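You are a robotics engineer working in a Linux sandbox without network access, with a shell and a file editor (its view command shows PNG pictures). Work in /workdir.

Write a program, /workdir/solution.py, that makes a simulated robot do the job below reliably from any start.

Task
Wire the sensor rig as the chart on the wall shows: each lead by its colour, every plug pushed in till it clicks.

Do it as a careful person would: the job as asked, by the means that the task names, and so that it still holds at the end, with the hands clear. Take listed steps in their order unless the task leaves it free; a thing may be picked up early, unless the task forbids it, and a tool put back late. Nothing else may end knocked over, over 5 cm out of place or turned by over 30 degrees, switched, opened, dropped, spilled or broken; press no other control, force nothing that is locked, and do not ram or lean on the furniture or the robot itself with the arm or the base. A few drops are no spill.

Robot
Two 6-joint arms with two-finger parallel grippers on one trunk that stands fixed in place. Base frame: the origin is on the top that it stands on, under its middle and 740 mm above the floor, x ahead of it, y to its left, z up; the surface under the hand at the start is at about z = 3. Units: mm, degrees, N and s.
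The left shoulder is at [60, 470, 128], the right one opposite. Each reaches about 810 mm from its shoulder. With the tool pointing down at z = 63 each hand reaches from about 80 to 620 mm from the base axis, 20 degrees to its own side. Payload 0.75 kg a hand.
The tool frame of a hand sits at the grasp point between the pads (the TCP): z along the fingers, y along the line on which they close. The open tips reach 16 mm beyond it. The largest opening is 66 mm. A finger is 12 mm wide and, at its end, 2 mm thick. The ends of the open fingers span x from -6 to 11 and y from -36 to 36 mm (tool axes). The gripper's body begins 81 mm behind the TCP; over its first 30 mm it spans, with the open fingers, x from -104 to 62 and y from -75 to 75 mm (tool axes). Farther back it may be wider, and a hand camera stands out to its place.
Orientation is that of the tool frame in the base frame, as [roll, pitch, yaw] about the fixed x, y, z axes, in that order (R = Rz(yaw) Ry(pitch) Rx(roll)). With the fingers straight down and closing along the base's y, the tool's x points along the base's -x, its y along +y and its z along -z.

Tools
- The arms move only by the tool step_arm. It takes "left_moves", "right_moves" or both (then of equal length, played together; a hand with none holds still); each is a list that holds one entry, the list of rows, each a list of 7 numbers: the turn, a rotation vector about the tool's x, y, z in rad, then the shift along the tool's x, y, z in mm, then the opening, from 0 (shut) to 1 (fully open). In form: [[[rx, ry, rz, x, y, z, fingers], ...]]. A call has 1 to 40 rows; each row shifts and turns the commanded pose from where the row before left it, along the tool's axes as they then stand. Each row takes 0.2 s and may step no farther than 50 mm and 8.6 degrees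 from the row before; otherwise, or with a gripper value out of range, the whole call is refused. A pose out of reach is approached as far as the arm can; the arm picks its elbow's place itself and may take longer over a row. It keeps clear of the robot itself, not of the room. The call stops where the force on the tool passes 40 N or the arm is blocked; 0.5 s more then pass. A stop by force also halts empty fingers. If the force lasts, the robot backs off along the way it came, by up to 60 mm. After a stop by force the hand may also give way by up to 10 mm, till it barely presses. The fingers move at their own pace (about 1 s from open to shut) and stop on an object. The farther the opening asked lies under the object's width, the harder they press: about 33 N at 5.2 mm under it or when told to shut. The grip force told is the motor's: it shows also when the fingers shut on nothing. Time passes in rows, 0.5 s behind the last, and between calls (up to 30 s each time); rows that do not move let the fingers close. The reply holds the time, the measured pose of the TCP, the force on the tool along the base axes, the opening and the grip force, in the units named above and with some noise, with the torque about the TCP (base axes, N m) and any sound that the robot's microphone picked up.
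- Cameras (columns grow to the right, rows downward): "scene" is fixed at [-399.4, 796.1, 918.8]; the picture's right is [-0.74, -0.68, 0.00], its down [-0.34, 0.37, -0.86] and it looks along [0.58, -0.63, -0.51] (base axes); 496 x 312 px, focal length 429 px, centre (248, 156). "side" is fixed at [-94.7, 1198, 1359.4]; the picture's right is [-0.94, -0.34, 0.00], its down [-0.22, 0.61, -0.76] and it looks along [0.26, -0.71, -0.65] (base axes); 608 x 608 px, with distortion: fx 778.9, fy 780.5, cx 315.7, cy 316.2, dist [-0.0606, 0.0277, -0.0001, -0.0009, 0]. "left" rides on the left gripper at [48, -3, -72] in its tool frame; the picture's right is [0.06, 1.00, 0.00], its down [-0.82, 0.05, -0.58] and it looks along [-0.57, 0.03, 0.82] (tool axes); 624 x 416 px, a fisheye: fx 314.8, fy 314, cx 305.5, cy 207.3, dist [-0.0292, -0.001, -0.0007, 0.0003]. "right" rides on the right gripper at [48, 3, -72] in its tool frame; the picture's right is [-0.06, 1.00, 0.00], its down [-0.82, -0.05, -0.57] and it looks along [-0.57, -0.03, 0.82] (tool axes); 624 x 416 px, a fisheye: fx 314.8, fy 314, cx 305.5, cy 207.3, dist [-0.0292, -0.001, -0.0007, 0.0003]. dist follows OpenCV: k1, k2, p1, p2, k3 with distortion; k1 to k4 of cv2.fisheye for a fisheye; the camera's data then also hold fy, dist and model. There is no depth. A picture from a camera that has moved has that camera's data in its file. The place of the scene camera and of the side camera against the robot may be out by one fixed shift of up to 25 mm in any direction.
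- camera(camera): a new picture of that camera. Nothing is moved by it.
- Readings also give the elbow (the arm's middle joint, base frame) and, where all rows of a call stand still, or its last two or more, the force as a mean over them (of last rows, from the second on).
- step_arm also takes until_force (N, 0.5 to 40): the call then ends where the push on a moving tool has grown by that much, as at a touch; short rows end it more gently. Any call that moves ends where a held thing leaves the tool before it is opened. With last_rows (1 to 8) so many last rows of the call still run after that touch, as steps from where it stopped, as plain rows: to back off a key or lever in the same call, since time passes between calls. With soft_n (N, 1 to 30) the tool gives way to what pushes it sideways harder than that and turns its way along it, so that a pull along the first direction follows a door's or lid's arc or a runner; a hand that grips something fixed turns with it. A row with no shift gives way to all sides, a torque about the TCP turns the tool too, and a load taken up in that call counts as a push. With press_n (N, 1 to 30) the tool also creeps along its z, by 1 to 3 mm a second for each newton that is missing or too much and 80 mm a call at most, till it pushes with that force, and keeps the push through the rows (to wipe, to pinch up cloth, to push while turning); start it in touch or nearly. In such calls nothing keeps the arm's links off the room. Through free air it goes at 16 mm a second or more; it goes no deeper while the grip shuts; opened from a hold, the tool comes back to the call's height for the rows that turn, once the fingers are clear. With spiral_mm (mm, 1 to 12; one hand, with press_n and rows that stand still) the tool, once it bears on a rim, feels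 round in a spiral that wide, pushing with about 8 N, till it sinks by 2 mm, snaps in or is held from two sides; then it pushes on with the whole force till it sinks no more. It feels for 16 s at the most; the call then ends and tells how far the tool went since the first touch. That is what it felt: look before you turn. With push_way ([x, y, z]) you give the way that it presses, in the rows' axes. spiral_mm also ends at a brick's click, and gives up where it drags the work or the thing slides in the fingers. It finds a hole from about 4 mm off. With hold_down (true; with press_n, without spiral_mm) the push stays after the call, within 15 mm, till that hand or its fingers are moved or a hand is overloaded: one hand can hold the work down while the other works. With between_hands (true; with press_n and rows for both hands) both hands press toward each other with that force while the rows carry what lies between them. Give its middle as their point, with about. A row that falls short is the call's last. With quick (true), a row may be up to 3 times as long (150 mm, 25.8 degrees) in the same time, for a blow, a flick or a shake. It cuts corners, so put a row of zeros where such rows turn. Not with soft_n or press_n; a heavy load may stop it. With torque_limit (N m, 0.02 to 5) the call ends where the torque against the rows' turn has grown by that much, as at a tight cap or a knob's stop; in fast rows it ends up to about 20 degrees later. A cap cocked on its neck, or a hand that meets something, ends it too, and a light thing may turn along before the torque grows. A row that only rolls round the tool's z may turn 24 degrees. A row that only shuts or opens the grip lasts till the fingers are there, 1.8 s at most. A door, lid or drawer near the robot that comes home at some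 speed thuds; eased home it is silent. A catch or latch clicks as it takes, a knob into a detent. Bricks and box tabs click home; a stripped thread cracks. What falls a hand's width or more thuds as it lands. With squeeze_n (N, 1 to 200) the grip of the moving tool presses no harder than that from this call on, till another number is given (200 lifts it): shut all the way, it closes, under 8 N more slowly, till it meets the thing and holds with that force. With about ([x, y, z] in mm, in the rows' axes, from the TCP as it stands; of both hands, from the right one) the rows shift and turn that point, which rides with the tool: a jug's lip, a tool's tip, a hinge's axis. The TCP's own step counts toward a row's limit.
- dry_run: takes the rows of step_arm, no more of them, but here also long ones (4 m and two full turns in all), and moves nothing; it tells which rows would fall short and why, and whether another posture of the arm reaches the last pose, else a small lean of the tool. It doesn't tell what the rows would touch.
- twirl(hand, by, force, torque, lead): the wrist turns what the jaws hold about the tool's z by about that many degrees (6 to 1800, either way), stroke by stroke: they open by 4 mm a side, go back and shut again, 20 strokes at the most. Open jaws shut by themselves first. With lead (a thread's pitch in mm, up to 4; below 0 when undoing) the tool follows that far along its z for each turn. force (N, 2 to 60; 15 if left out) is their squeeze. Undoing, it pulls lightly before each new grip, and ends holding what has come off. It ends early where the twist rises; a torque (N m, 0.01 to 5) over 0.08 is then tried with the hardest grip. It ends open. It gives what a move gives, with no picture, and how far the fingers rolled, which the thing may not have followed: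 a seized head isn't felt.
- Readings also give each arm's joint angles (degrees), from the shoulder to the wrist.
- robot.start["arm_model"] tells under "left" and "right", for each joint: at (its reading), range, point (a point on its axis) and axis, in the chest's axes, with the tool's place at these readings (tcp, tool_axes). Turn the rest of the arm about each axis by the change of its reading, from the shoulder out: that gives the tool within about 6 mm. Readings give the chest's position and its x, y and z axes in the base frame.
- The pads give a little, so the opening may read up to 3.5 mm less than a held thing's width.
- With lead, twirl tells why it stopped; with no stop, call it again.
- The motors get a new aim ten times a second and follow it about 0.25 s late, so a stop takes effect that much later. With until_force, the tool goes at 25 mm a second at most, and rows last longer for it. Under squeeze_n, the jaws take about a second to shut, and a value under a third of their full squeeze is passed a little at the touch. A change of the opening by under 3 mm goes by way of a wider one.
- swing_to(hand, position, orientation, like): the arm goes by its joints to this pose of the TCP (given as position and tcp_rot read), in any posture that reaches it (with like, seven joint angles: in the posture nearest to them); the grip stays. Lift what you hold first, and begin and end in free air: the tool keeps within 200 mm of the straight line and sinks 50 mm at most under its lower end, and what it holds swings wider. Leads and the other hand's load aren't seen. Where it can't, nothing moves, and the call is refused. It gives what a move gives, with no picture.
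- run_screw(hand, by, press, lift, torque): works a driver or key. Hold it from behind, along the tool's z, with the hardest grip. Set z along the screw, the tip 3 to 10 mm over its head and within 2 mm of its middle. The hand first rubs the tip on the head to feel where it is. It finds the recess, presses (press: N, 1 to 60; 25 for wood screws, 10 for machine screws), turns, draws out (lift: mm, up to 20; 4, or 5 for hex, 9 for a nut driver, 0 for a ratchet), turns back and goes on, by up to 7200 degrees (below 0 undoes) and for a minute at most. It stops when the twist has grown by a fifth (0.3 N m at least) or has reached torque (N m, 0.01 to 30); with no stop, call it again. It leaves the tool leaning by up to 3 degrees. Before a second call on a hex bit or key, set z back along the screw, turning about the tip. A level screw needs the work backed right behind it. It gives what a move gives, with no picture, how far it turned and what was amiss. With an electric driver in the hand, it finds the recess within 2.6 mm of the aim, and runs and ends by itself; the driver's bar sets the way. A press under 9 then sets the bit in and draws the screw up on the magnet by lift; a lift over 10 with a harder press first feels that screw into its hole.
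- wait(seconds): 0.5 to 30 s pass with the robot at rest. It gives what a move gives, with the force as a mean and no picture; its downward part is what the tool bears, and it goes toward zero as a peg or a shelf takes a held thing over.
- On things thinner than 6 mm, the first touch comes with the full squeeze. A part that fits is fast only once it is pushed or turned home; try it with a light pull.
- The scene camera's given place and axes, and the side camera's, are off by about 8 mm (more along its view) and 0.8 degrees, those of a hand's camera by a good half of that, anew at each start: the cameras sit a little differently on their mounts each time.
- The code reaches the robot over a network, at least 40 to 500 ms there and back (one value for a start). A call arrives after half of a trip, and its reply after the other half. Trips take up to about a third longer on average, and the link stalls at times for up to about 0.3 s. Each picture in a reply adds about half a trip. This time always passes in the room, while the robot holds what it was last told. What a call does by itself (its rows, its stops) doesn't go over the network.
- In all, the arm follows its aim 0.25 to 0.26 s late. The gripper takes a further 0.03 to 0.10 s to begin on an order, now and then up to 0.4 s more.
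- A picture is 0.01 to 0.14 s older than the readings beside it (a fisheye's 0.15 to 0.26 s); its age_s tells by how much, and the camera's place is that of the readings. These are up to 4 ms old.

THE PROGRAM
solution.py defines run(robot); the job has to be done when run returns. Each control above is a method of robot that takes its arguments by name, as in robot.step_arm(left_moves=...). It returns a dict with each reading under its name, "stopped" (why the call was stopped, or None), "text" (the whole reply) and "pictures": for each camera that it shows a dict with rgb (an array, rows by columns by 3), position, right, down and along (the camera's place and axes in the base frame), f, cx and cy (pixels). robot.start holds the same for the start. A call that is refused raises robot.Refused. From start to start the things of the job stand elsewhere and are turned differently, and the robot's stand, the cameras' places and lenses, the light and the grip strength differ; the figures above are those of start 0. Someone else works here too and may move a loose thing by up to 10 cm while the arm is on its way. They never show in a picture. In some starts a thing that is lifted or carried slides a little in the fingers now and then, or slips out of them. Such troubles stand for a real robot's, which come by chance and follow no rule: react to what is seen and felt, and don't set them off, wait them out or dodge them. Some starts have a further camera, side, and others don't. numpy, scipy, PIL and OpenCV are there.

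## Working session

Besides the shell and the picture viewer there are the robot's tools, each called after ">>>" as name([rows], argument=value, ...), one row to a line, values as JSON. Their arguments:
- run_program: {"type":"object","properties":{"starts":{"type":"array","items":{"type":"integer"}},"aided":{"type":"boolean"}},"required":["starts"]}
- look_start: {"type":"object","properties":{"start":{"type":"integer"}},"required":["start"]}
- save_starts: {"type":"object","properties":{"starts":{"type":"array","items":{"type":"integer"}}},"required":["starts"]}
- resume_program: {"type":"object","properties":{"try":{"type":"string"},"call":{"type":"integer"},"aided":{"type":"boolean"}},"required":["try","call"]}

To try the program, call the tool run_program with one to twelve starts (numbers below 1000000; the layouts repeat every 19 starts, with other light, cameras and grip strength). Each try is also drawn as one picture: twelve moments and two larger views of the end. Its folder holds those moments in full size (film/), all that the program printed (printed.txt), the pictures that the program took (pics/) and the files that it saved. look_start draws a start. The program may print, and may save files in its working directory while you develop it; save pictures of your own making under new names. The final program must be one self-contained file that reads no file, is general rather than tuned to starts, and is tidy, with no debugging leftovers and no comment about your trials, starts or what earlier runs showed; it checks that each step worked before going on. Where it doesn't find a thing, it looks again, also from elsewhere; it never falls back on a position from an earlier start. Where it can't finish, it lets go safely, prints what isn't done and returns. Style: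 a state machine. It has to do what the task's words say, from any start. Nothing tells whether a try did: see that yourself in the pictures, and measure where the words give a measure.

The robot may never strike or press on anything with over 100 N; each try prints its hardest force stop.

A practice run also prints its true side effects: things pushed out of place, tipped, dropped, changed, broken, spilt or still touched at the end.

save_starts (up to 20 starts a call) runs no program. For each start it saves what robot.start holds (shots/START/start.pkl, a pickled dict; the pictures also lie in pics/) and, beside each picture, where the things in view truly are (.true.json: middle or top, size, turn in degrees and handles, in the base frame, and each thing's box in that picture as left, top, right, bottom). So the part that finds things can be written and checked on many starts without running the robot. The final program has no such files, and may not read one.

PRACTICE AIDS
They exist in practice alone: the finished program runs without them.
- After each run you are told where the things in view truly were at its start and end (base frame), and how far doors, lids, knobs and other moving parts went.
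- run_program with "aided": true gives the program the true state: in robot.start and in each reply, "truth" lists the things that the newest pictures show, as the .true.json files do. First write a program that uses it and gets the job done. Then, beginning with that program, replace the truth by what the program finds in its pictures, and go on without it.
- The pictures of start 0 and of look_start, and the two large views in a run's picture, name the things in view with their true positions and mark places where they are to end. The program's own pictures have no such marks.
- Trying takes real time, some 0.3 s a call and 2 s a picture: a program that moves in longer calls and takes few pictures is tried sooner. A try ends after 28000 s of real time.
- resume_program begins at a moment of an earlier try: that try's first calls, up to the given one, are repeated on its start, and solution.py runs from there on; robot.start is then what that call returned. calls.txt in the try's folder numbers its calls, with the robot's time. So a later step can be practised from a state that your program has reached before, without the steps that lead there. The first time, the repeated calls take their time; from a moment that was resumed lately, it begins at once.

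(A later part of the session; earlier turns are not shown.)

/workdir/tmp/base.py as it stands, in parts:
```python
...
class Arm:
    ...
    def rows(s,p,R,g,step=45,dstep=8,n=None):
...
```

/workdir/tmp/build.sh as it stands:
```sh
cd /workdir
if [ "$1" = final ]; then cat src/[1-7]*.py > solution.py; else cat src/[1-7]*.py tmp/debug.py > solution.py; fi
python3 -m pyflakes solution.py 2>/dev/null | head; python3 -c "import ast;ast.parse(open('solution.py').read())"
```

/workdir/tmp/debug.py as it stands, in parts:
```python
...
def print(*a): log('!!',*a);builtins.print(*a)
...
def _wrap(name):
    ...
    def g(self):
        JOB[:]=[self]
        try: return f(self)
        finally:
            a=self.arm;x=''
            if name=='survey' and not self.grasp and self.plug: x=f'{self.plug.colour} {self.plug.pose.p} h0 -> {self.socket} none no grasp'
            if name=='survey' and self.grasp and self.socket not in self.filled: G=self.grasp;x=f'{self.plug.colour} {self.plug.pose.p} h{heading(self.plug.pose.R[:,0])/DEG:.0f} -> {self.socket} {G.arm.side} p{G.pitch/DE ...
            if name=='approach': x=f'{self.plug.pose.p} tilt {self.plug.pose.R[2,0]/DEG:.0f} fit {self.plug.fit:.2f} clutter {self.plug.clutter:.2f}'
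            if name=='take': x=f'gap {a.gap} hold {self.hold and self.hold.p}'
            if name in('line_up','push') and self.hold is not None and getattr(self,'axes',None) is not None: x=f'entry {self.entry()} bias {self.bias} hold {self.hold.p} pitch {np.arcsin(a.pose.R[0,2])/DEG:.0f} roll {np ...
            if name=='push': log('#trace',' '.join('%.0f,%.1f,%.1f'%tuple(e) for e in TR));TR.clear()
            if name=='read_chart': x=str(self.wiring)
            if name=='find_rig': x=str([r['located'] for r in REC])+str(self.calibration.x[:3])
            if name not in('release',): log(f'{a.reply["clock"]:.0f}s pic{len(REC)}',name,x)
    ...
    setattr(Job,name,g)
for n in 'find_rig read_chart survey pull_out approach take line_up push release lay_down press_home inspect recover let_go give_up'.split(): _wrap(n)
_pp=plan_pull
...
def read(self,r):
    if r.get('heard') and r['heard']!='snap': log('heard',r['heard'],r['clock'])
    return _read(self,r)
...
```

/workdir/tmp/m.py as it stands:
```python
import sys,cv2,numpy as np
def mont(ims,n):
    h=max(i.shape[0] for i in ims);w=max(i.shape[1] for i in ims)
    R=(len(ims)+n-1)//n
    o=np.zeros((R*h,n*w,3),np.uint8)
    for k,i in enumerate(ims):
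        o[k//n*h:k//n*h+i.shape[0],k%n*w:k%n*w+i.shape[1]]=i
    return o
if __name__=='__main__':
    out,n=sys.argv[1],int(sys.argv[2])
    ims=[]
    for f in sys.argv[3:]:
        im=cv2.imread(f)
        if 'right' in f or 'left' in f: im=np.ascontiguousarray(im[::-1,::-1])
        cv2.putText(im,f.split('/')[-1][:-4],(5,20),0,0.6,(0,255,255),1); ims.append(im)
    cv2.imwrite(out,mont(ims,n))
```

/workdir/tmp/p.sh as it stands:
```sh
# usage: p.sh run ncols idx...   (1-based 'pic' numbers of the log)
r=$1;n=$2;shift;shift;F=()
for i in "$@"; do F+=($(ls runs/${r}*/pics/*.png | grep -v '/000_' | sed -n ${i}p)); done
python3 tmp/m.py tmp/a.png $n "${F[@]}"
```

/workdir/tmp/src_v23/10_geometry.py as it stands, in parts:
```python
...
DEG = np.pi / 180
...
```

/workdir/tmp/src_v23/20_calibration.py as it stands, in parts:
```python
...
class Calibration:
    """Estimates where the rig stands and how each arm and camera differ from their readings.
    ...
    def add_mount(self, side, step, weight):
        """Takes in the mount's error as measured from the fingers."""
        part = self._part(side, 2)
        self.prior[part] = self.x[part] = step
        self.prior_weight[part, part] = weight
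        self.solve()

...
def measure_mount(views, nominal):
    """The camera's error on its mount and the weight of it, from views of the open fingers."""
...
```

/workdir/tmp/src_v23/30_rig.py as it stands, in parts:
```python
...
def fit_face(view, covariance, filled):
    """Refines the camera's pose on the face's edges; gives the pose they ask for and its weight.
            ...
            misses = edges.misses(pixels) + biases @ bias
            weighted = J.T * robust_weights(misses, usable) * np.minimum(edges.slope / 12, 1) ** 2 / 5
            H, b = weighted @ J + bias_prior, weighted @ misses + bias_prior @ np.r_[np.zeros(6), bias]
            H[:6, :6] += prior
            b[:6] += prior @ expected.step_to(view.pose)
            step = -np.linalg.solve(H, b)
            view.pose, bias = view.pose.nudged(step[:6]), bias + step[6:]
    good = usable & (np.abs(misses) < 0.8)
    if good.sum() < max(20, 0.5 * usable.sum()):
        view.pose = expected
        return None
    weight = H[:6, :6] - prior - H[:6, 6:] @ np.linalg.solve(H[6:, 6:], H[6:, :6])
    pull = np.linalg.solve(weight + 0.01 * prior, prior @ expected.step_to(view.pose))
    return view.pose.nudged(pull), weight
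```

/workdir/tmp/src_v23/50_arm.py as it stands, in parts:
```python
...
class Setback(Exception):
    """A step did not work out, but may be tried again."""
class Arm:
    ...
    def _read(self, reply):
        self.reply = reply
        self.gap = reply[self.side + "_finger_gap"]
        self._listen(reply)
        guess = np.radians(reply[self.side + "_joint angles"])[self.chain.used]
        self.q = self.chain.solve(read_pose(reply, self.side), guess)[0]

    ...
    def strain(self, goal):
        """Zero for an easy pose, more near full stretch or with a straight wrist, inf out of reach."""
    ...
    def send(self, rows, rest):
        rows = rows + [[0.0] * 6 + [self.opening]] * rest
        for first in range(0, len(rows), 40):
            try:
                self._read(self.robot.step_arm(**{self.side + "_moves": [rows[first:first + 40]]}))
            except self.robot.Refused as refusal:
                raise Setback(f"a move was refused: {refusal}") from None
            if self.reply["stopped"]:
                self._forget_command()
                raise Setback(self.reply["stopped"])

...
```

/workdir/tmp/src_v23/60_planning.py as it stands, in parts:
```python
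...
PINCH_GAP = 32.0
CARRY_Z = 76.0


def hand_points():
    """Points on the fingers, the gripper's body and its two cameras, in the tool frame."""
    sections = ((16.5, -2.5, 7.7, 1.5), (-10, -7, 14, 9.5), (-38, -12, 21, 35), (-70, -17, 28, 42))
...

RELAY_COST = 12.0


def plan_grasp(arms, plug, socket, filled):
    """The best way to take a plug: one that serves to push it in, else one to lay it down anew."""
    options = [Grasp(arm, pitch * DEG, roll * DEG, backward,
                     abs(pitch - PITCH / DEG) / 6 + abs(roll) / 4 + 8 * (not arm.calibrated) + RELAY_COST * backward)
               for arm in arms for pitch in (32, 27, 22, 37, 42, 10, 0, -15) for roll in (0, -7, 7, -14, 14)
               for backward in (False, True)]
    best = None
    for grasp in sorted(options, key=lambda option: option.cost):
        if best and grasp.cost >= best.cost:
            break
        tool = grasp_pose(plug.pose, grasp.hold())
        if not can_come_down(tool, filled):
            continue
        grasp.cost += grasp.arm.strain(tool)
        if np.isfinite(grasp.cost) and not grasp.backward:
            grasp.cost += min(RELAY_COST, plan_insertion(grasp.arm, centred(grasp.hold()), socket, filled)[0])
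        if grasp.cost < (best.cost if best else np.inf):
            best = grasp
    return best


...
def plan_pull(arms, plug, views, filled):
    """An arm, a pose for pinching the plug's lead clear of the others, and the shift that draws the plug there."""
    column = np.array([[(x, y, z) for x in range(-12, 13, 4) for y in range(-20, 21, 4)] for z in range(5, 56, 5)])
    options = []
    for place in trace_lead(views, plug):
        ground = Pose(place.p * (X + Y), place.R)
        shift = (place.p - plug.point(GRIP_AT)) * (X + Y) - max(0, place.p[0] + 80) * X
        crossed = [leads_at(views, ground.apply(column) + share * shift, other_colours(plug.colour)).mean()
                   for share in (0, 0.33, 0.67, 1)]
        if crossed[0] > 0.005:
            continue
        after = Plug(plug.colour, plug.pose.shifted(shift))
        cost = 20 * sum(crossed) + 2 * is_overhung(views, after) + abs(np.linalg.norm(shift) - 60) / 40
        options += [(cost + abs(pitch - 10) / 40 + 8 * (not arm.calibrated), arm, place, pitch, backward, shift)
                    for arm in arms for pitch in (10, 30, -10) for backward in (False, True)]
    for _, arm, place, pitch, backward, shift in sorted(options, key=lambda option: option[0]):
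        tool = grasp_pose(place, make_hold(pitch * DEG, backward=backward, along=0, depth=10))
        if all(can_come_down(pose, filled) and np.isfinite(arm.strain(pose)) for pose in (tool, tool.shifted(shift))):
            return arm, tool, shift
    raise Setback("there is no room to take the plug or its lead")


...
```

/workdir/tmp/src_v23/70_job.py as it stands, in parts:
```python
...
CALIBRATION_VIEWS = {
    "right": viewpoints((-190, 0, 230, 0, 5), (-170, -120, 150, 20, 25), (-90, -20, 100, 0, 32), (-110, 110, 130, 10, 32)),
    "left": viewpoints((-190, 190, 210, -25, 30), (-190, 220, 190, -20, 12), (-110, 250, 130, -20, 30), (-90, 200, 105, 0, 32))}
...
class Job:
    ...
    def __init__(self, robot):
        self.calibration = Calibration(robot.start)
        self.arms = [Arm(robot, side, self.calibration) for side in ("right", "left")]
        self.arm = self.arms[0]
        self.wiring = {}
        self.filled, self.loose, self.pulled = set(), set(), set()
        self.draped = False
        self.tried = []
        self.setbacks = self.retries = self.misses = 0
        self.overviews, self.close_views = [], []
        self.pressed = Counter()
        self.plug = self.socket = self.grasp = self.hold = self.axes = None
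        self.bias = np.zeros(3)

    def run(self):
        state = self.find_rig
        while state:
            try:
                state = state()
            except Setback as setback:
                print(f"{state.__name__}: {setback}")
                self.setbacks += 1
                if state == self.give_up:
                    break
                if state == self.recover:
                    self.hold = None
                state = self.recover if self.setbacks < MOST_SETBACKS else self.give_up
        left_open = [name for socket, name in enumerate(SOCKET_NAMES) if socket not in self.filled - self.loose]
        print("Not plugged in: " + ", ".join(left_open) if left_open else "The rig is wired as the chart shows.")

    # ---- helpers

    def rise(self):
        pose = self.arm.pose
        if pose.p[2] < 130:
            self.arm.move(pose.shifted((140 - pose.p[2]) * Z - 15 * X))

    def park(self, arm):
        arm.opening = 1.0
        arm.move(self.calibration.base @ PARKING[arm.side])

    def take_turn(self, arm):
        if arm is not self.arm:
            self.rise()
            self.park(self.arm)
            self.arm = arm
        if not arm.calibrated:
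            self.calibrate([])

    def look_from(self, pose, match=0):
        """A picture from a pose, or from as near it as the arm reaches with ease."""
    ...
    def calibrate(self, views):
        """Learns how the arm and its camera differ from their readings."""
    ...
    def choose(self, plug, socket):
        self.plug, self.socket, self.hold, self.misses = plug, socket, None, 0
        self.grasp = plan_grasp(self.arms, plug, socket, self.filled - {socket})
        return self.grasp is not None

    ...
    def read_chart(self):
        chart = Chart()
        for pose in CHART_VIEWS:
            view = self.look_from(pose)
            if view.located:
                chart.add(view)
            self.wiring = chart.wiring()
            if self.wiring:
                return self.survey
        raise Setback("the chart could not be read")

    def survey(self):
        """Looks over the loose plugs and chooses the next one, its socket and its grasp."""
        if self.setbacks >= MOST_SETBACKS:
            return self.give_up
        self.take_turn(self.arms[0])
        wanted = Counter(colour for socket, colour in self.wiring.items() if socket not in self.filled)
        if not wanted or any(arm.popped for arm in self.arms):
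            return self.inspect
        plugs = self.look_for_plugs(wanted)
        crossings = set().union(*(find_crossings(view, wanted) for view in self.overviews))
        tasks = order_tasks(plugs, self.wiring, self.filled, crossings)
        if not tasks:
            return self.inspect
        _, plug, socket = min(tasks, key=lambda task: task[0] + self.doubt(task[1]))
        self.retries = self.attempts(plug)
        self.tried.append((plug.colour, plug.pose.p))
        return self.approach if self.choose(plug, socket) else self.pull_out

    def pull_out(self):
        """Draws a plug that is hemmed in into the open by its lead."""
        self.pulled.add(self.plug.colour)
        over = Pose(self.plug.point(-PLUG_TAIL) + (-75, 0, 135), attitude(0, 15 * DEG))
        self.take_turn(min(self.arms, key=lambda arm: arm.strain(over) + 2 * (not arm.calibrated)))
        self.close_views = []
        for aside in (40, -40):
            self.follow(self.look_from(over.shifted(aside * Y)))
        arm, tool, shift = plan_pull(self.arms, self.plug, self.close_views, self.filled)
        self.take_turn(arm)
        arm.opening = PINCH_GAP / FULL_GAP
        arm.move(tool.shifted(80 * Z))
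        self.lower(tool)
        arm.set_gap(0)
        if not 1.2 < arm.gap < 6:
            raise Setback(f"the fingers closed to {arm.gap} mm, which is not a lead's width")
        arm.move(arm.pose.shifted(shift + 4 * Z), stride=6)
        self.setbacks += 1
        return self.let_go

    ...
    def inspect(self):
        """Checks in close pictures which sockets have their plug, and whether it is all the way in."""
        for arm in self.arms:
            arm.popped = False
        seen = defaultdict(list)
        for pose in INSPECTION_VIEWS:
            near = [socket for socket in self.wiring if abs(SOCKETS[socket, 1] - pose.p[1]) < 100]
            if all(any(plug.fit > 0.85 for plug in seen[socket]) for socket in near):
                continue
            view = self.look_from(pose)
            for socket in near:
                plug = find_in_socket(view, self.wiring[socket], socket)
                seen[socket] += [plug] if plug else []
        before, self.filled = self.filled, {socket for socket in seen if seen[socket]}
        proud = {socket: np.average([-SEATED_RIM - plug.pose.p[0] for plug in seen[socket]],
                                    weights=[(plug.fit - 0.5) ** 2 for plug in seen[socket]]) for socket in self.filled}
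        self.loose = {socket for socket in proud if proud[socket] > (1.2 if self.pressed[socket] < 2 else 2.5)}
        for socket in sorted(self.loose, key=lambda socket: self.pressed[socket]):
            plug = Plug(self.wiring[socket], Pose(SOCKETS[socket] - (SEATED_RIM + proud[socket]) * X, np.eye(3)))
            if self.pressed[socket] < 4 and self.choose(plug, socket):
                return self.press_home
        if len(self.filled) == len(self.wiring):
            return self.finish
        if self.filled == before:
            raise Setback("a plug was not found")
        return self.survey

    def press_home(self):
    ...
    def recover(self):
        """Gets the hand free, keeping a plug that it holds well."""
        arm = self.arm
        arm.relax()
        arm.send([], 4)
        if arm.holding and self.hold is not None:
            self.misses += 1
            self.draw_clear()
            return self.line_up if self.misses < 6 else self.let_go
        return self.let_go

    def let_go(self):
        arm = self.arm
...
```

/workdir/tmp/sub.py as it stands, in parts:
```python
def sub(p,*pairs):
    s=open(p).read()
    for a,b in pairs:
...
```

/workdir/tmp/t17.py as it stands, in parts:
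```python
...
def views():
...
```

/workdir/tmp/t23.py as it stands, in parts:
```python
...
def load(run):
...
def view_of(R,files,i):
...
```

>>> run_program(starts=[113,103,105])

```text
start 113: the program ran to its end; ended at 811 s after 506 calls; force stops 0; side effects: none; picture: runs/025_start113/film.png
truly, at the start (base frame, mm): yellow lead middle [350.0, -138.0, 6.0]; yellow plug middle [467.0, -89.0, 11.0], turned -86.0 degrees; yellow plug middle [472.0, -172.0, 11.0], turned -86.0 degrees; blue lead middle [305.0, -48.0, 6.0]; blue plug middle [401.0, 34.0, 11.0], turned -69.0 degrees; blue plug middle [431.0, -44.0, 11.0], turned -69.0 degrees; orange lead middle [192.0, -301.0, 6.0]; orange plug middle [317.0, -278.0, 11.0], turned -98.0 degrees; orange plug middle [304.0, -361.0, 11.0], turned -99.0 degrees; green lead middle [320.0, -266.0, 6.0]; green plug middle [435.0, -212.0, 11.0], turned -84.0 degrees; green plug middle [443.0, -296.0, 11.0], turned -84.0 degrees; small oiler middle [260.0, 180.0, 59.0], turned -90.0 degrees; marking blue tin middle [260.0, 255.0, 16.0], turned -90.0 degrees; red caddy middle [450.0, 290.0, 15.0], turned -90.0 degrees; orange oilstone middle [250.0, 338.0, 13.0], turned 0.0 degrees
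truly, at the end (base frame, mm): yellow lead middle [405.0, -70.0, 32.0]; yellow plug middle [511.0, 40.0, 53.0], turned -89.0 degrees; yellow plug middle [511.0, -177.0, 53.0], turned -90.0 degrees; blue lead middle [396.0, -98.0, 30.0]; blue plug middle [511.0, -50.0, 54.0], turned -88.0 degrees; blue plug middle [511.0, -133.0, 53.0], turned -89.0 degrees; orange lead middle [395.0, -314.0, 31.0]; orange plug middle [511.0, -268.0, 53.0], turned -89.0 degrees; orange plug middle [511.0, -350.0, 54.0], turned -90.0 degrees; green lead middle [404.0, -332.0, 35.0]; green plug middle [511.0, -223.0, 54.0], turned -88.0 degrees; green plug middle [510.0, -440.0, 54.0], turned -90.0 degrees; orange oilstone middle [250.0, 338.0, 13.0], turned 0.0 degrees; marking blue tin middle [260.0, 255.0, 16.0], turned -90.0 degrees; small oiler middle [260.0, 180.0, 59.0], turned -90.0 degrees; red caddy middle [450.0, 290.0, 15.0], turned -90.0 degrees
line_up: the plug has left the fingers
take: the plug has left the fingers
take: the plug has left the fingers
The rig is wired as the chart shows.

start 103: the program ran to its end; ended at 782 s after 507 calls; force stops 0; side effects: none; picture: runs/025_start103/film.png
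truly, at the start (base frame, mm): yellow lead middle [218.0, -149.0, 6.0]; yellow plug middle [324.0, -79.0, 11.0], turned -76.0 degrees; yellow plug middle [345.0, -160.0, 11.0], turned -76.0 degrees; blue lead middle [277.0, -2.0, 6.0]; blue plug middle [389.0, 58.0, 11.0], turned -81.0 degrees; blue plug middle [402.0, -25.0, 11.0], turned -81.0 degrees; orange lead middle [175.0, -322.0, 6.0]; orange plug middle [298.0, -290.0, 11.0], turned -95.0 degrees; orange plug middle [291.0, -374.0, 11.0], turned -95.0 degrees; green lead middle [308.0, -293.0, 6.0]; green plug middle [410.0, -218.0, 11.0], turned -73.0 degrees; green plug middle [435.0, -298.0, 11.0], turned -73.0 degrees; black loupe middle [210.0, 410.0, 20.0], turned -90.0 degrees; red caddy middle [400.0, 290.0, 15.0], turned -90.0 degrees; orange oilstone middle [200.0, 338.0, 13.0], turned 0.0 degrees; marking blue tin middle [210.0, 255.0, 16.0], turned -90.0 degrees
truly, at the end (base frame, mm): yellow lead middle [355.0, -71.0, 34.0]; yellow plug middle [461.0, 40.0, 53.0], turned -89.0 degrees; yellow plug middle [461.0, -178.0, 54.0], turned -89.0 degrees; blue lead middle [345.0, -89.0, 32.0]; blue plug middle [461.0, -49.0, 53.0], turned -91.0 degrees; blue plug middle [461.0, -133.0, 54.0], turned -89.0 degrees; orange lead middle [345.0, -314.0, 30.0]; orange plug middle [461.0, -267.0, 53.0], turned -91.0 degrees; orange plug middle [461.0, -350.0, 54.0], turned -89.0 degrees; green lead middle [354.0, -332.0, 35.0]; green plug middle [461.0, -223.0, 54.0], turned -88.0 degrees; green plug middle [460.0, -440.0, 54.0], turned -90.0 degrees; black loupe middle [210.0, 410.0, 20.0], turned -90.0 degrees; orange oilstone middle [200.0, 338.0, 13.0], turned 0.0 degrees; red caddy middle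 [400.0, 290.0, 15.0], turned -90.0 degrees; marking blue tin middle [210.0, 255.0, 16.0], turned -90.0 degrees
line_up: the plug has left the fingers
take: the plug has left the fingers
take: the plug has left the fingers
The rig is wired as the chart shows.

start 105: the program ran to its end; ended at 880 s after 649 calls; force stops 0; side effects: none; picture: runs/025_start105/film.png
truly, at the start (base frame, mm): yellow lead middle [215.0, -157.0, 6.0]; yellow plug middle [323.0, -91.0, 11.0], turned -77.0 degrees; yellow plug middle [341.0, -173.0, 11.0], turned -79.0 degrees; blue lead middle [228.0, 15.0, 6.0]; blue plug middle [349.0, 51.0, 11.0], turned -93.0 degrees; blue plug middle [345.0, -33.0, 11.0], turned -93.0 degrees; orange lead middle [265.0, -378.0, 6.0]; orange plug middle [391.0, -373.0, 11.0], turned -107.0 degrees; orange plug middle [367.0, -453.0, 11.0], turned -107.0 degrees; green lead middle [270.0, -253.0, 6.0]; green plug middle [395.0, -233.0, 11.0], turned -101.0 degrees; green plug middle [379.0, -316.0, 11.0], turned -101.0 degrees; small oiler middle [210.0, 180.0, 59.0], turned -90.0 degrees; marking blue tin middle [210.0, 255.0, 16.0], turned -90.0 degrees; red caddy middle [400.0, 290.0, 15.0], turned -90.0 degrees; orange oilstone middle [200.0, 338.0, 13.0], turned 0.0 degrees
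truly, at the end (base frame, mm): yellow lead middle [355.0, -67.0, 27.0]; yellow plug middle [461.0, 40.0, 52.0], turned -90.0 degrees; yellow plug middle [461.0, -177.0, 52.0], turned -89.0 degrees; blue lead middle [354.0, -99.0, 34.0]; blue plug middle [460.0, -132.0, 53.0], turned -90.0 degrees; blue plug middle [461.0, -50.0, 53.0], turned -90.0 degrees; orange lead middle [345.0, -303.0, 31.0]; orange plug middle [461.0, -267.0, 54.0], turned -91.0 degrees; orange plug middle [461.0, -350.0, 54.0], turned -91.0 degrees; green lead middle [355.0, -329.0, 33.0]; green plug middle [461.0, -223.0, 53.0], turned -89.0 degrees; green plug middle [461.0, -440.0, 54.0], turned -91.0 degrees; black loupe middle [210.0, 410.0, 20.0], turned -90.0 degrees; orange oilstone middle [200.0, 338.0, 13.0], turned 0.0 degrees; red caddy middle [400.0, 290.0, 15.0], turned -90.0 degrees; marking blue tin middle [210.0, 255.0, 16.0], turned -90.0 degrees
line_up: the plug has left the fingers
take: the fingers closed to 11.3 mm, which is not a plug's width
take: the plug has left the fingers
take: the plug has left the fingers
approach: the plug is not where it was seen
push: no click with the nose -9 mm in
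push: no click with the nose 23 mm in
push: the plug has left the fingers
push: no click with the nose -1 mm in
The rig is wired as the chart shows.
```

```bash
cd /workdir && python3 tmp/s.py 025
```

```text
== runs/025_start103
 find_rig pic5 read_chart pic6 <# g<o>
pic10 b(-70,176) h9>2 l p37 r0 b0 c12.3 f0.93 g14.1 <# drop at [-26.  67.  52.]> <line_up: the plug has left the fingers> recover let_go <# g<o y<b>
pic21 b(-42,48) h-20>2 r c0.0 f0.94 g12.9 P[9.6 0.5 2.9]F23 <# g<o y<b>
pic29 b(-84,261) h28>1 l c1.2 f0.94 g12.9 P[10.3 2. 2.]F18 <# g<o>
pic37 o(-174,-91) h-5>5 r c0.0 f0.96 <# drop at [-152.  -94.   80.]> g0.0 <take: the plug has left the fingers> recover let_go <# g<o>
pic43 o(-181,-175) h-5>6 r c0.0 f0.94 g13.9 P[10. -0.1 3.7]F26 <# g<o>
pic51 o(-173,-59) h35>5 r p27 r0 b0 c1.4 f0.89 g13.0 P[9.5 0.2 2.2]F23
pic59 g(-37,-96) h17>7 r c1.0 f0.94 <# back 0 gap 26 err [ 0.   2.7 -0.4]> g14.0 P[9.3 0. 3.9]F20
pic67 y(-148,123) h14>0 r c0.9 f0.94 <# drop at [-127.  126.   80.]> g0.1 <take: the plug has left the fingers> recover let_go
pic73 g(-63,-13) h19>4 r c0.0 f0.94 g12.9 P[10.1 0.1 2.7]F26
pic78 y(-127,41) h14>3 r c0.0 f0.94 g14.0 P[9.8 -0.2 2.9]F23
pic83 y(-135,136) h32>0 r c0.9 f0.94 g13.2 P[10.3 -0.3 1.3]F20
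pic87 survey 1:1.2 0:0.6 2:0.1 4:0.3 3:0.6 4:0.5 3:0.9 5:-1.2 7:0.1 6:0.2 inspect press_home
pic92 survey 1:1.1 0:0.5 2:0.5 4:0.6 3:-0.1 4:0.5 3:0.6 5:0.1 7:0.1 6:0.1 2:0.7 1:1.0 0:0.6 inspect <The rig is wired as the chart shows.>
== runs/025_start105
 find_rig pic5 read_chart pic6
pic10 g(-93,-117) h-11>7 r c0.0 f0.94 g13.9 <# drop at [ -26. -243.   51.]> L[-26.4, -2.7, -2.4] <line_up: the plug has left the fingers> recover let_go <# o<g>
pic17 g(-74,-37) h27>4 r p27 r0 b0 c0.8 f0.94 g13.2 P[10.3 -0.3 2.]F20 <# o<g>
pic25 g(-48,-245) h-33>7 r c0.0 f0.94 g13.0 P[10.9 0.1 2.7]F23
pic33 b(-127,167) h-3>2 l p37 r0 b0 c12.2 f0.94 g11.3 <take: the fingers closed to 11.3 mm, which is not a plug's width> recover let_go
pic43 o(-81,-175) h-17>5 r c0.0 f0.94 <# drop at [ -62. -186.   81.]> g0.0 <take: the plug has left the fingers> recover let_go
pic49 y(-149,110) h12>0 r c0.9 f0.96 g14.1 P[9.9 -0.6 0.2]F16 <# b<y>
pic57 y(-130,26) h-51>3 r c0.0 f0.96 g13.4 P[11. -0.9 2.3]F23
pic65 o(-73,-182) h-19>5 r c0.0 f0.94 g13.8 P[9.7 -0.8 2.6]F20
pic73 o(-107,-258) h-31>6 r c0.0 f0.94 <# drop at [ -90. -271.   82.]> g0.0 <take: the plug has left the fingers> recover let_go
pic79 o(-110,-280) h-56>6 r c0.0 f0.94 g13.1 P[10.6 -0.6 2.9]F20
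pic84 b(-127,165) h-3>2 l p37 r0 b0 c4.0 f0.90 <approach: the plug is not where it was seen> recover let_go
pic87 b(-123,251) h-3>2 l p37 r0 b0 c4.0 f0.94 g13.1 L[-51.2, 1.8, 23.7] L[-10.2, -5.9, -1.9] <push: no click with the nose -9 mm in> P[-15.7 16.2 23.2]F8 L[-51.9, -2.5, 27.2] L[-11.3, -7.6, -2.6] <push: no click with the nose 23 mm in> P[-51.7 23.7 20.3]F8 <push: the plug has left the fingers> recover let_go
pic96 b(-30,48) h-10>2 r c0.0 f0.96 g13.2 P[9.1 -0.2 0.9]F16
pic101 b(-110,162) h80>1 r c0.0 f0.93 <# pull right [-118.  119.   22.] [ -5. -28.  -0.]> pull_out let_go
pic106 b(-114,136) h92>1 r c0.0 f0.94 <# back 0 gap 26 err [-2.9 -1.7 -0.3]> g13.3 <push: no click with the nose -1 mm in> P[-43.6 -3.3 24.]F8 P[10.5 -0.9 0.9]F18
pic112 survey 1:1.8 0:0.0 2:-0.9 4:0.4 3:-1.3 4:0.6 3:-1.8 5:0.2 7:0.2 6:0.1 inspect press_home
pic117 survey 1:2.1 0:-0.0 2:-0.9 4:0.8 3:-0.9 4:0.4 3:-2.2 5:0.3 7:0.2 6:0.1 inspect <The rig is wired as the chart shows.>
== runs/025_start113
 find_rig pic5 read_chart pic6 <# g<o>
pic10 y(-55,112) h4>0 r c2.0 f0.91 g13.9 <# drop at [-24. 240.  50.]> L[-23.8, 0.3, -2.6] <line_up: the plug has left the fingers> recover let_go <# b<y g<o>
pic17 o(-218,-162) h-9>6 r c0.0 f0.94 g13.8 P[9.7 -0.3 2.9]F20 <# b<y g<o>
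pic25 y(-48,31) h-24>3 r c0.0 f0.94 g13.4 P[10.1 -0.8 1.4]F20 <# b<y g<o>
pic33 y(-48,261) h37>0 l p32 r-7 b0 c10.0 f0.94 <# drop at [-53. 274.  77.]> g0.2 <take: the plug has left the fingers> recover let_go <# b<y g<o>
pic43 o(-205,-40) h49>5 r p27 r0 b0 c0.8 f0.94 g13.1 P[10.1 -1.5 3.5]F20 <# b<y>
pic51 g(-79,-96) h5>7 r c0.0 f0.94 g14.1 P[9. 0. 4.6]F23 <# b<y>
pic59 g(-88,-8) h28>4 r c0.0 f0.94 g13.1 P[10.3 -0.9 3.7]F23 <# b<y>
pic67 y(-59,260) h53>0 l p32 r-14 b0 c4.3 f0.93 <# drop at [-55. 278.  78.]> g0.0 <take: the plug has left the fingers> recover let_go <# b<y>
pic73 y(-70,270) h55>0 r c2.0 f0.94 <# pull right [-120.  202.   22.] [-36. -53.  -0.]> pull_out let_go <# b<y>
pic81 y(-106,218) h55>0 r c2.0 f0.96 g13.2 P[9.8 -1.4 1.2]F16
pic86 b(-91,158) h21>2 r c0.0 f0.94 g14.0 P[9.1 -0.5 2.8]F20
pic91 b(-128,235) h38>1 r c0.0 f0.94 g13.3 P[9.7 -0.7 2.6]F20
pic95 survey 1:1.7 0:0.7 2:0.1 4:0.7 3:0.2 4:0.4 3:0.3 5:-0.2 7:-0.5 6:0.4 inspect <The rig is wired as the chart shows.>
```

```bash
cd /workdir && cat tmp/t34.py | head -40; cat tmp/t23.py | head -30; python3 - <<'E'
import pickle
for r in ('025_start105','025_start103','025_start113'):
    R=pickle.load(open(f'runs/{r}/rec.pkl','rb'))
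    print(r,[(i+1,int(x['located']),x['match']) for i,x in enumerate(R) if x['side']=='left'])
E
grep -n "" runs/025_start105/log.txt | sed -n '/pic87 survey/,/pic96 survey/p' | cut -c1-220
```

```text
exec(open('tmp/t23.py').read().split("if __name__")[0])
tiles=[]
for a in sys.argv[1:]:
    run,n=a.split(':');R,files=load('runs/'+run);v=view_of(R,files,int(n)-1)
    im=cv2.resize(np.clip(v.rgb,0,255).astype(np.uint8),None,fx=1.5,fy=1.5,interpolation=cv2.INTER_CUBIC)
    an=np.linspace(0,6.28,24)
    for s in SOCKETS:
        for r in (HOLE_RADIUS,RING_OUTER):
            for q in v.project(s+r*np.c_[0*an,np.cos(an),np.sin(an)]): cv2.circle(im,tuple(((q+.5)*1.5).astype(int).tolist()),1,(255,0,255),-1)
    im=np.ascontiguousarray(im[::-1,::-1][0:560,230:700]);cv2.putText(im,a+str(v.located),(5,15),0,.5,(255,255,0));tiles.append(im)
Image.fromarray(np.vstack([np.hstack(tiles[i:i+3]) for i in range(0,len(tiles),3)])).save('tmp/a.png')
import glob,pickle,time,sys,json
for f in sorted(glob.glob('src/[1-7]*.py')): exec(open(f).read())
from PIL import Image
np.set_printoptions(precision=2,suppress=True,linewidth=170)
def load(run):
    R=pickle.load(open(f'{run}/rec.pkl','rb'))
    files=sorted(f for f in glob.glob(f'{run}/pics/*.png') if not f.split('/')[-1].startswith('000_'))
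    return R,files
def view_of(R,files,i):
    r=R[i];pic=dict(r['pic']);pic['rgb']=np.array(Image.open(files[i]).convert('RGB'))
    v=View(pic,r['gap'],r.get('hold') and Pose(*r['hold']));v.pose=Pose(*r['pose']);v.tool=Pose(*r['tool']);v.located=r['located'];return v
if __name__=='__main__':
    R,files=load(sys.argv[1]);print(len(R),len(files))
    c=Chart()
    for i in range(5,10):
        v=view_of(R,files,i);c.add(v,66);print(i,len(read_words(v)),list(read_labels(v,66)),c.wiring())
    for sockets in (HUB_PORTS, DEVICES): print(np.array([[c.likeness((colour, sockets), socket) for socket in sockets] for colour in HUES]))
025_start105 [(34, 1, 0), (35, 1, 0), (36, 0, 0), (37, 1, 0), (38, 1, 0), (39, 1, 0), (85, 0, 0), (86, 1, 0), (88, 0, 0), (89, 0, 0), (90, 0, 0), (91, 1, 0), (92, 1, 0), (93, 1, 0), (94, 1, 0), (95, 0, 0)]
025_start103 [(11, 1, 3), (12, 1, 3), (13, 0, 3), (14, 1, 3), (15, 1, 0), (16, 1, 0), (17, 1, 0), (30, 0, 0), (31, 0, 0), (32, 1, 0), (33, 1, 0)]
025_start113 [(34, 1, 0), (35, 0, 0), (36, 1, 0), (37, 1, 0), (38, 1, 0), (39, 1, 0), (68, 1, 0), (69, 0, 0), (76, 1, 0), (77, 1, 0)]
75:577s pic87 survey blue [-122.6  251.4   10.4] h-3 -> 2 left p37 r0 b0 c4.0
76:592s pic89 approach [-132.8  250.5    1.5] tilt -1 fit 0.94 clutter 0.00
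77:603s pic90 take gap 13.1 hold [-8.2 -0.1 28.9]
78:612s pic91 line_up entry [-51.2   1.8  23.7] bias [-0.3 -0.7  1.1] hold [-7.6 -0.1 28. ] pitch 38 roll -35 F 0
79:626s pic92 line_up entry [-10.2  -5.9  -1.9] bias [ 0.  -0.2  0.2] hold [-7.2  0.  27.5] pitch 38 roll -35 F 0
80:!! push: no click with the nose -9 mm in
81:#trace -30,0.7,-2.3 -25,0.0,-1.4 -29,-0.2,-1.9 -24,0.8,-0.9 -19,1.6,-0.3 -14,0.0,0.6 -12,-1.8,0.5 -10,-2.4,0.5 -10,-3.0,0.2 -10,-4.4,-1.0 -10,-5.8,-2.0 -10,-6.0,-1.9 -10,-5.9,-1.9 -10,-6.0,-1.7 -10,-7.5,-3.3
82:636s pic93 push entry [-15.7  16.2  23.2] bias [ 0.  -0.2  0.2] hold [-3.1 -0.8 30.5] pitch 41 roll -35 F 8
83:644s pic94 line_up entry [-51.9  -2.5  27.2] bias [ 0.2 -0.2  1.9] hold [-3.2 -1.9 30.2] pitch 49 roll -35 F 8
84:659s pic95 line_up entry [-11.3  -7.6  -2.6] bias [-0. -0.  0.] hold [-3.1 -2.1 29.9] pitch 47 roll -35 F 8
85:!! push: no click with the nose 23 mm in
86:#trace -28,-0.2,-1.5 -25,0.2,-1.8 -29,0.2,-2.2 -25,-1.2,-2.5 -19,0.0,-0.7 -15,-0.6,-0.6 -12,1.2,-0.7 -11,-1.9,0.6 -11,-3.3,0.2 -11,-5.5,-2.0 -12,-6.5,-2.9 -11,-7.1,-2.8 -11,-7.6,-2.6 -11,-7.8,-3.8 -11,-7.7,-3.8
87:668s pic95 push entry [-51.7  23.7  20.3] bias [-0. -0.  0.] hold [-3.1 -2.1 29.9] pitch 49 roll -35 F 8
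88:!! push: the plug has left the fingers
89:669s pic95 recover 
90:672s pic95 let_go 
91:680s pic96 survey blue [-29.8  48.2   9.7] h-10 -> 2 right p32 r0 b0 c0.0
```

```bash
cd /workdir && python3 tmp/t34.py 025_start105:34 025_start105:35 025_start105:37 025_start105:38 025_start105:91 025_start105:92; cat tmp/t35.py
```

```text
exec(open('tmp/t23.py').read().split("if __name__")[0])
import re
for run in sys.argv[1:]:
    R,files=load('runs/'+run);st=pickle.load(open(f'shots/{run.split("start")[1]}/start.pkl','rb'))
    cal=Calibration(st);cal.assume_rig(*RIG_GUESS);views=[];done=False;out=[]
    L={int(m[1]):m[2] for m in re.finditer(r'pic(\d+) line_up.*?bias (\[.*?\])',open(f'runs/{run}/log.txt').read())}
    for i,r in enumerate(R[:max(L)]):
        v=view_of(R,files,i);v.located=False;old=v.tool
        if v.hold is None and r['gap']<16: v.hold=centred(make_hold(32*DEG))
        locate(v,cal,r['side'],r['q'],r['filled'],r['match']);views.append(v)
        if not done and len(views)>=3:
            m=measure_mount(views,cal.mounts['right'])
            if m: cal.add_mount('right',*m);done=True
        if i+1 in L:
            n=v.hold.apply(NOSE_REACH*X) if v.hold else np.zeros(3)
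            b=v.tool.apply(n)-cal.tool(r['side'],r['q']).apply(n);d=v.tool.apply(n)-old.apply(n)
            out.append(f'{i+1}{"" if v.located else "U"}:b({b[1]:.1f},{b[2]:.1f})d({d[1]:.1f},{d[2]:.1f})')
    print(run,*out)
```

View /workdir/tmp/a.png

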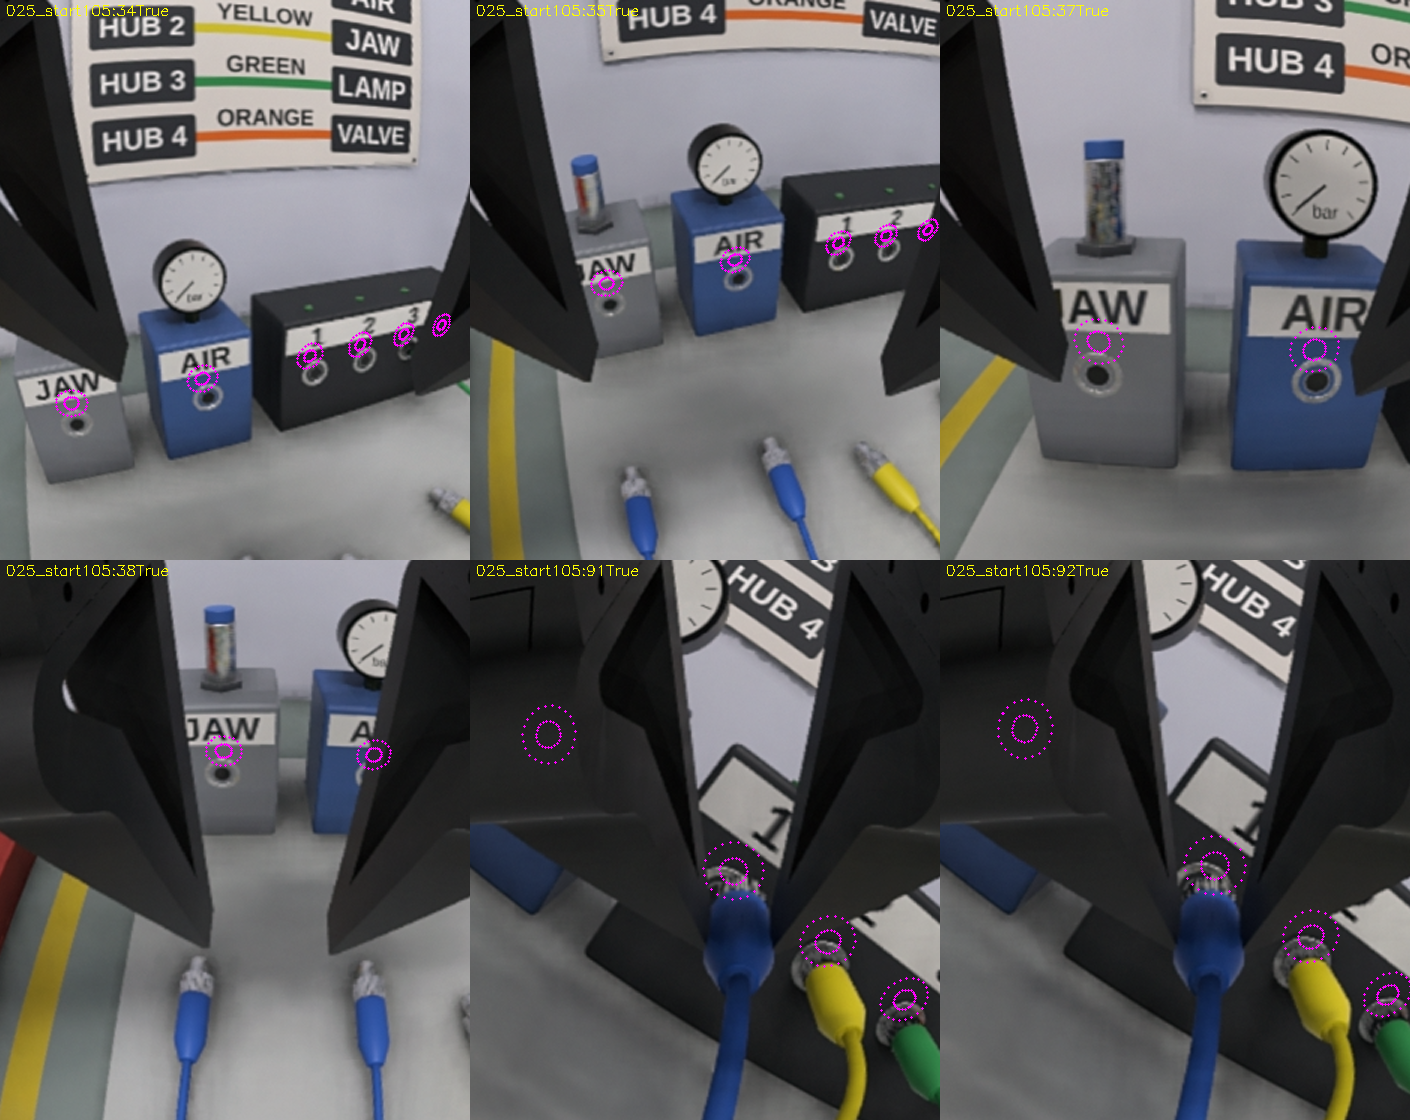

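```bash
cd /workdir && cat > tmp/t40.py <<'E'
src=open('tmp/t23.py').read().split("if __name__")[0]
exec(src)
s=open('src/30_rig.py').read().replace("    if good.sum() < max(20","    STAT.append((good.sum(),usable.sum(),len(good),good[kind==0].sum(),(kind==0).sum()))\n    if good.sum() < max(20")
STAT=[];exec(s)
cov=np.diag(np.r_[[1.0]*3,[0.3*DEG]*3]**2)
for run in sys.argv[1:]:
    R,files=load('runs/'+run);rows=[]
    for i,r in enumerate(R):
        if not r['located']: continue
        v=view_of(R,files,i);STAT.clear();fit_face(v,cov,r['filled'])
        if STAT: rows.append((i+1,r['side'][0],*STAT[0]))
    sh=np.array([r[2]/r[4] for r in rows if r[1]=='r'])
    print(run,len(sh),np.percentile(sh,[0,5,25,50]))
    print('  low:',' '.join(f'{r[0]}{r[1]}:{r[2]}/{r[3]}/{r[4]}' for r in rows if r[1]=='l' or r[2]/r[4]<0.55))
E
python3 tmp/t40.py 025_start105 025_start103 025_start113 024_start106 024_start108 024_start111
```

```text
025_start105 99 [0.7  0.8  0.84 0.89]
  low: 34l:92/199/602 35l:106/188/535 37l:47/93/349 38l:31/50/148 39l:29/35/146 86l:25/37/146 91l:67/80/279 92l:53/75/265 93l:39/53/236 94l:29/46/230
025_start103 86 [0.72 0.76 0.86 0.92]
  low: 11l:493/566/672 12l:463/513/540 14l:255/259/262 15l:135/140/146 16l:45/45/45 17l:88/88/88 32l:48/48/48 33l:238/243/245
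025_start113 83 [0.77 0.8  0.85 0.89]
  low: 34l:91/174/531 36l:70/122/283 37l:81/126/342 38l:85/92/110 39l:34/51/66 68l:71/101/159 76l:82/126/146 77l:117/179/292
024_start106 118 [0.6  0.79 0.86 0.91]
  low: 
024_start108 77 [0.7  0.77 0.83 0.91]
  low: 
024_start111 67 [0.74 0.81 0.86 0.94]
  low: 
```

```bash
cd /workdir && python3 tmp/t40.py $(cd runs; ls -d 019* 021* 022* 023* 024*) 2>&1 | paste - - | cut -c1-150; bash tmp/p.sh 025_start103 2 11 12 13 14
```

```text
019_start25 76 [0.76 0.8  0.9  0.95]	  low: 
019_start30 70 [0.58 0.73 0.85 0.91]	  low: 
019_start32 52 [0.7  0.82 0.9  0.95]	  low: 
019_start34 50 [0.68 0.74 0.83 0.92]	  low: 
019_start35 220 [0.77 0.86 0.9  0.95]	  low: 
019_start36 60 [0.61 0.75 0.87 0.93]	  low: 
019_start37 46 [0.76 0.8  0.9  0.98]	  low: 
021_start25 68 [0.76 0.8  0.89 0.94]	  low: 
021_start30 63 [0.71 0.8  0.85 0.92]	  low: 
021_start35 237 [0.72 0.79 0.89 0.93]	  low: 
022_start25 73 [0.74 0.76 0.87 0.92]	  low: 
022_start35 73 [0.7  0.81 0.86 0.92]	  low: 
022_start44 67 [0.74 0.78 0.88 0.93]	  low: 
022_start45 80 [0.8  0.84 0.87 0.93]	  low: 
023_start26 105 [0.78 0.8  0.84 0.87]	  low: 
023_start45 104 [0.8  0.82 0.86 0.91]	  low: 
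024_start101 66 [0.79 0.79 0.86 0.93]	  low: 
024_start103 66 [0.76 0.78 0.88 0.93]	  low: 
024_start105 68 [0.76 0.8  0.83 0.9 ]	  low: 
024_start106 118 [0.6  0.79 0.86 0.91]	  low: 
024_start108 77 [0.7  0.77 0.83 0.91]	  low: 
024_start110 64 [0.68 0.75 0.79 0.9 ]	  low: 
024_start111 67 [0.74 0.81 0.86 0.94]	  low: 
024_start113 61 [0.77 0.79 0.85 0.89]	  low: 
```

View /workdir/tmp/a.png

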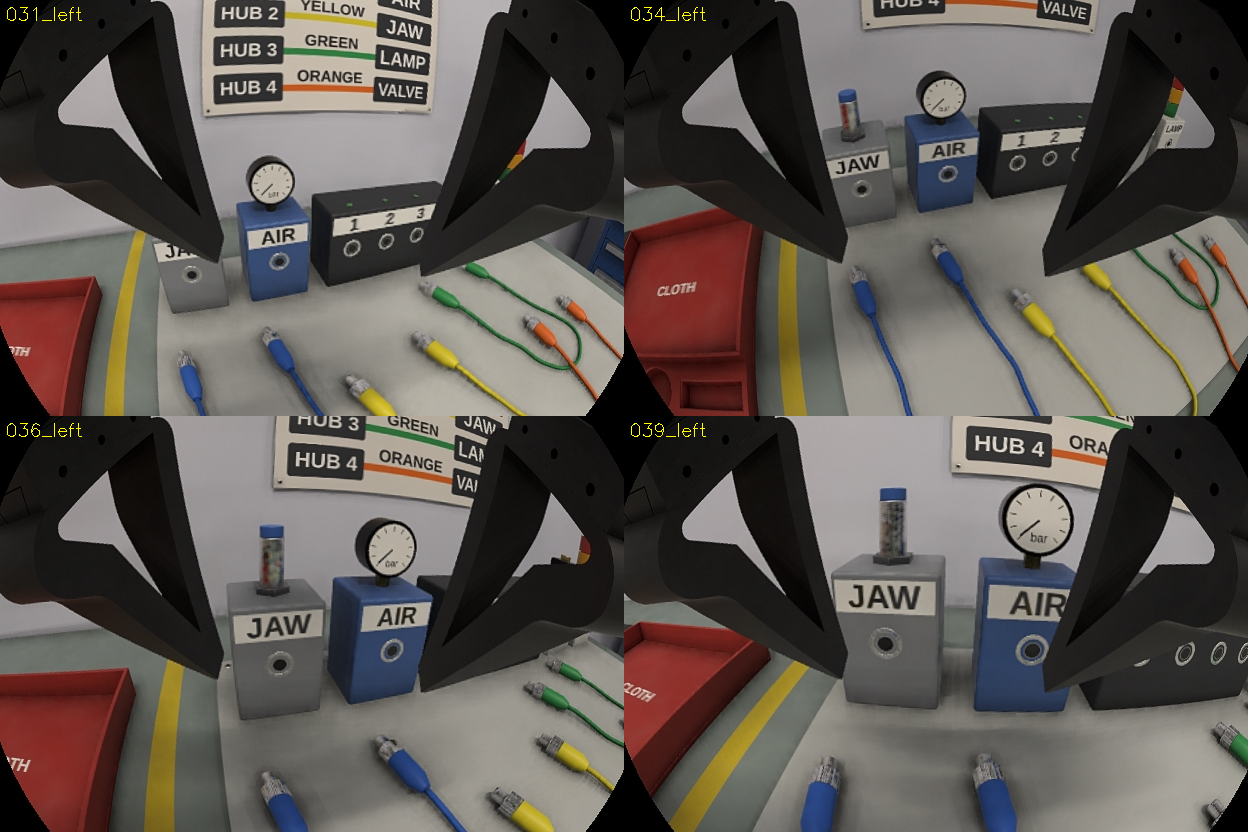

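```bash
cd /workdir && python3 - <<'E'
exec(open('tmp/sub.py').read())
sub('src/30_rig.py',("    if good.sum() < max(20, 0.5 * usable.sum()):","    if good.sum() < max(20, 0.5 * len(good)):"))
sub('src/50_arm.py',("""            try:
                self._read(self.robot.step_arm(**{self.side + "_moves": [rows[first:first + 40]]}))
            except self.robot.Refused as refusal:
                raise Setback(f"a move was refused: {refusal}") from None
""","""            self._read(self.robot.step_arm(**{self.side + "_moves": [rows[first:first + 40]]}))
"""))
sub('src/60_planning.py',
("""CARRY_Z = 76.0
""","""CARRY_Z = 76.0
RELAY_COST = 12.0
# The right arm faces the rig; the left one only helps out with plugs beyond its reach.
ARM_COST = {"right": 0.0, "left": 8.0}
"""),
("""RELAY_COST = 12.0


def plan_grasp""","""def plan_grasp"""),
("8 * (not arm.calibrated) + RELAY_COST","ARM_COST[arm.side] + RELAY_COST"),
("+ 8 * (not arm.calibrated), arm, place","+ ARM_COST[arm.side], arm, place"))
sub('src/70_job.py',
("""        self.calibration = Calibration(robot.start)
""","""        self.troubles = (Setback, robot.Refused, np.linalg.LinAlgError)
        self.calibration = Calibration(robot.start)
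"""),
("self.draped = False\n","self.draped = self.unsure = False\n"),
("except Setback as setback:","except self.troubles as setback:"),
("""    # ---- helpers

""","""    # ---- helpers

    @property
    def ready_arms(self):
        return [arm for arm in self.arms if arm.calibrated]

"""),
("""        if not arm.calibrated:
            self.calibrate([])
""",""),
("""        arm = self.arm
        for pose in CALIBRATION_VIEWS[arm.side]:
            views.append(self.look_from(pose, match=0 if self.filled else 3))
            if not arm.calibrated and len(views) >= 3:
                mount = measure_mount(views, self.calibration.mounts[arm.side])
                if mount:
                    self.calibration.add_mount(arm.side, *mount)
                    arm.calibrated = True
        arm.calibrated &= sum(view.located for view in views) >= 3
""","""        arm, mount = self.arm, None
        for pose in CALIBRATION_VIEWS[arm.side]:
            views.append(self.look_from(pose, match=3 if sum(view.located for view in views) < 2 else 2))
            if not mount and len(views) >= 3:
                mount = measure_mount(views, self.calibration.mounts[arm.side])
                if mount:
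                    self.calibration.add_mount(arm.side, *mount)
        arm.calibrated = mount is not None and sum(view.located for view in views) >= 3
"""),
("plan_grasp(self.arms,","plan_grasp(self.ready_arms,"),
("plan_pull(self.arms,","plan_pull(self.ready_arms,"),
("min(self.arms, key=lambda arm: arm.strain(over) + 2 * (not arm.calibrated))","min(self.ready_arms, key=lambda arm: arm.strain(over) + ARM_COST[arm.side])"),
("""            if self.wiring:
                return self.survey
        raise Setback("the chart could not be read")
""","""            if self.wiring:
                return self.prepare_left_arm
        raise Setback("the chart could not be read")

    def prepare_left_arm(self):
        \"\"\"Calibrates the left arm while the sockets are still empty and can serve as marks.\"\"\"
        self.take_turn(self.arms[1])
        self.calibrate([])
        return self.survey
"""),
("if not wanted or any(arm.popped for arm in self.arms):","if not wanted or self.unsure or any(arm.popped for arm in self.arms):"),
("""        if not tasks:
            return self.inspect
""","""        if not tasks:
            self.unsure = True
            raise Setback("no loose plug was found")
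"""),
("""        for arm in self.arms:
            arm.popped = False
""","""        self.unsure = False
        for arm in self.arms:
            arm.popped = False
"""),
("before, self.filled = self.filled, {socket for socket in seen if seen[socket]}","self.filled = {socket for socket in seen if seen[socket]}"),
("""        if len(self.filled) == len(self.wiring):
            return self.finish
        if self.filled == before:
            raise Setback("a plug was not found")
        return self.survey
""","""        return self.finish if len(self.filled) == len(self.wiring) else self.survey
"""),
("""            return self.line_up if self.misses < 6 else self.let_go
        return self.let_go
""","""            return self.line_up if self.misses < 6 else self.let_go
        self.unsure |= self.hold is not None
        return self.let_go
"""))
sub('tmp/debug.py',("'find_rig read_chart survey","'find_rig read_chart prepare_left_arm survey"),("if name=='find_rig':","if name in('find_rig','prepare_left_arm'):"))
E
grep -n "def take_turn" -A8 src/70_job.py; grep -n "def let_go" -A12 src/70_job.py
```

```text
75:    def take_turn(self, arm):
76-        if arm is not self.arm:
77-            self.rise()
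78-            self.park(self.arm)
79-            self.arm = arm
80-
81-    def look_from(self, pose, match=0):
82-        """A picture from a pose, or from as near it as the arm reaches with ease."""
83-        arm = self.arm
411:    def let_go(self):
412-        arm = self.arm
413-        if arm.holding and self.hold is not None:
414-            height = (arm.pose @ self.hold).p[2] - LYING_Z
415-            self.hold = None
416-            arm.move(arm.pose.shifted(-(height - 4) * Z), stride=12)
417-        if arm.opening == 0:
418-            arm.set_gap(GRASP_GAP)
419-        self.rise()
420-        return self.survey if self.wiring else self.find_rig
421-
422-    def finish(self):
423-        self.rise()
```

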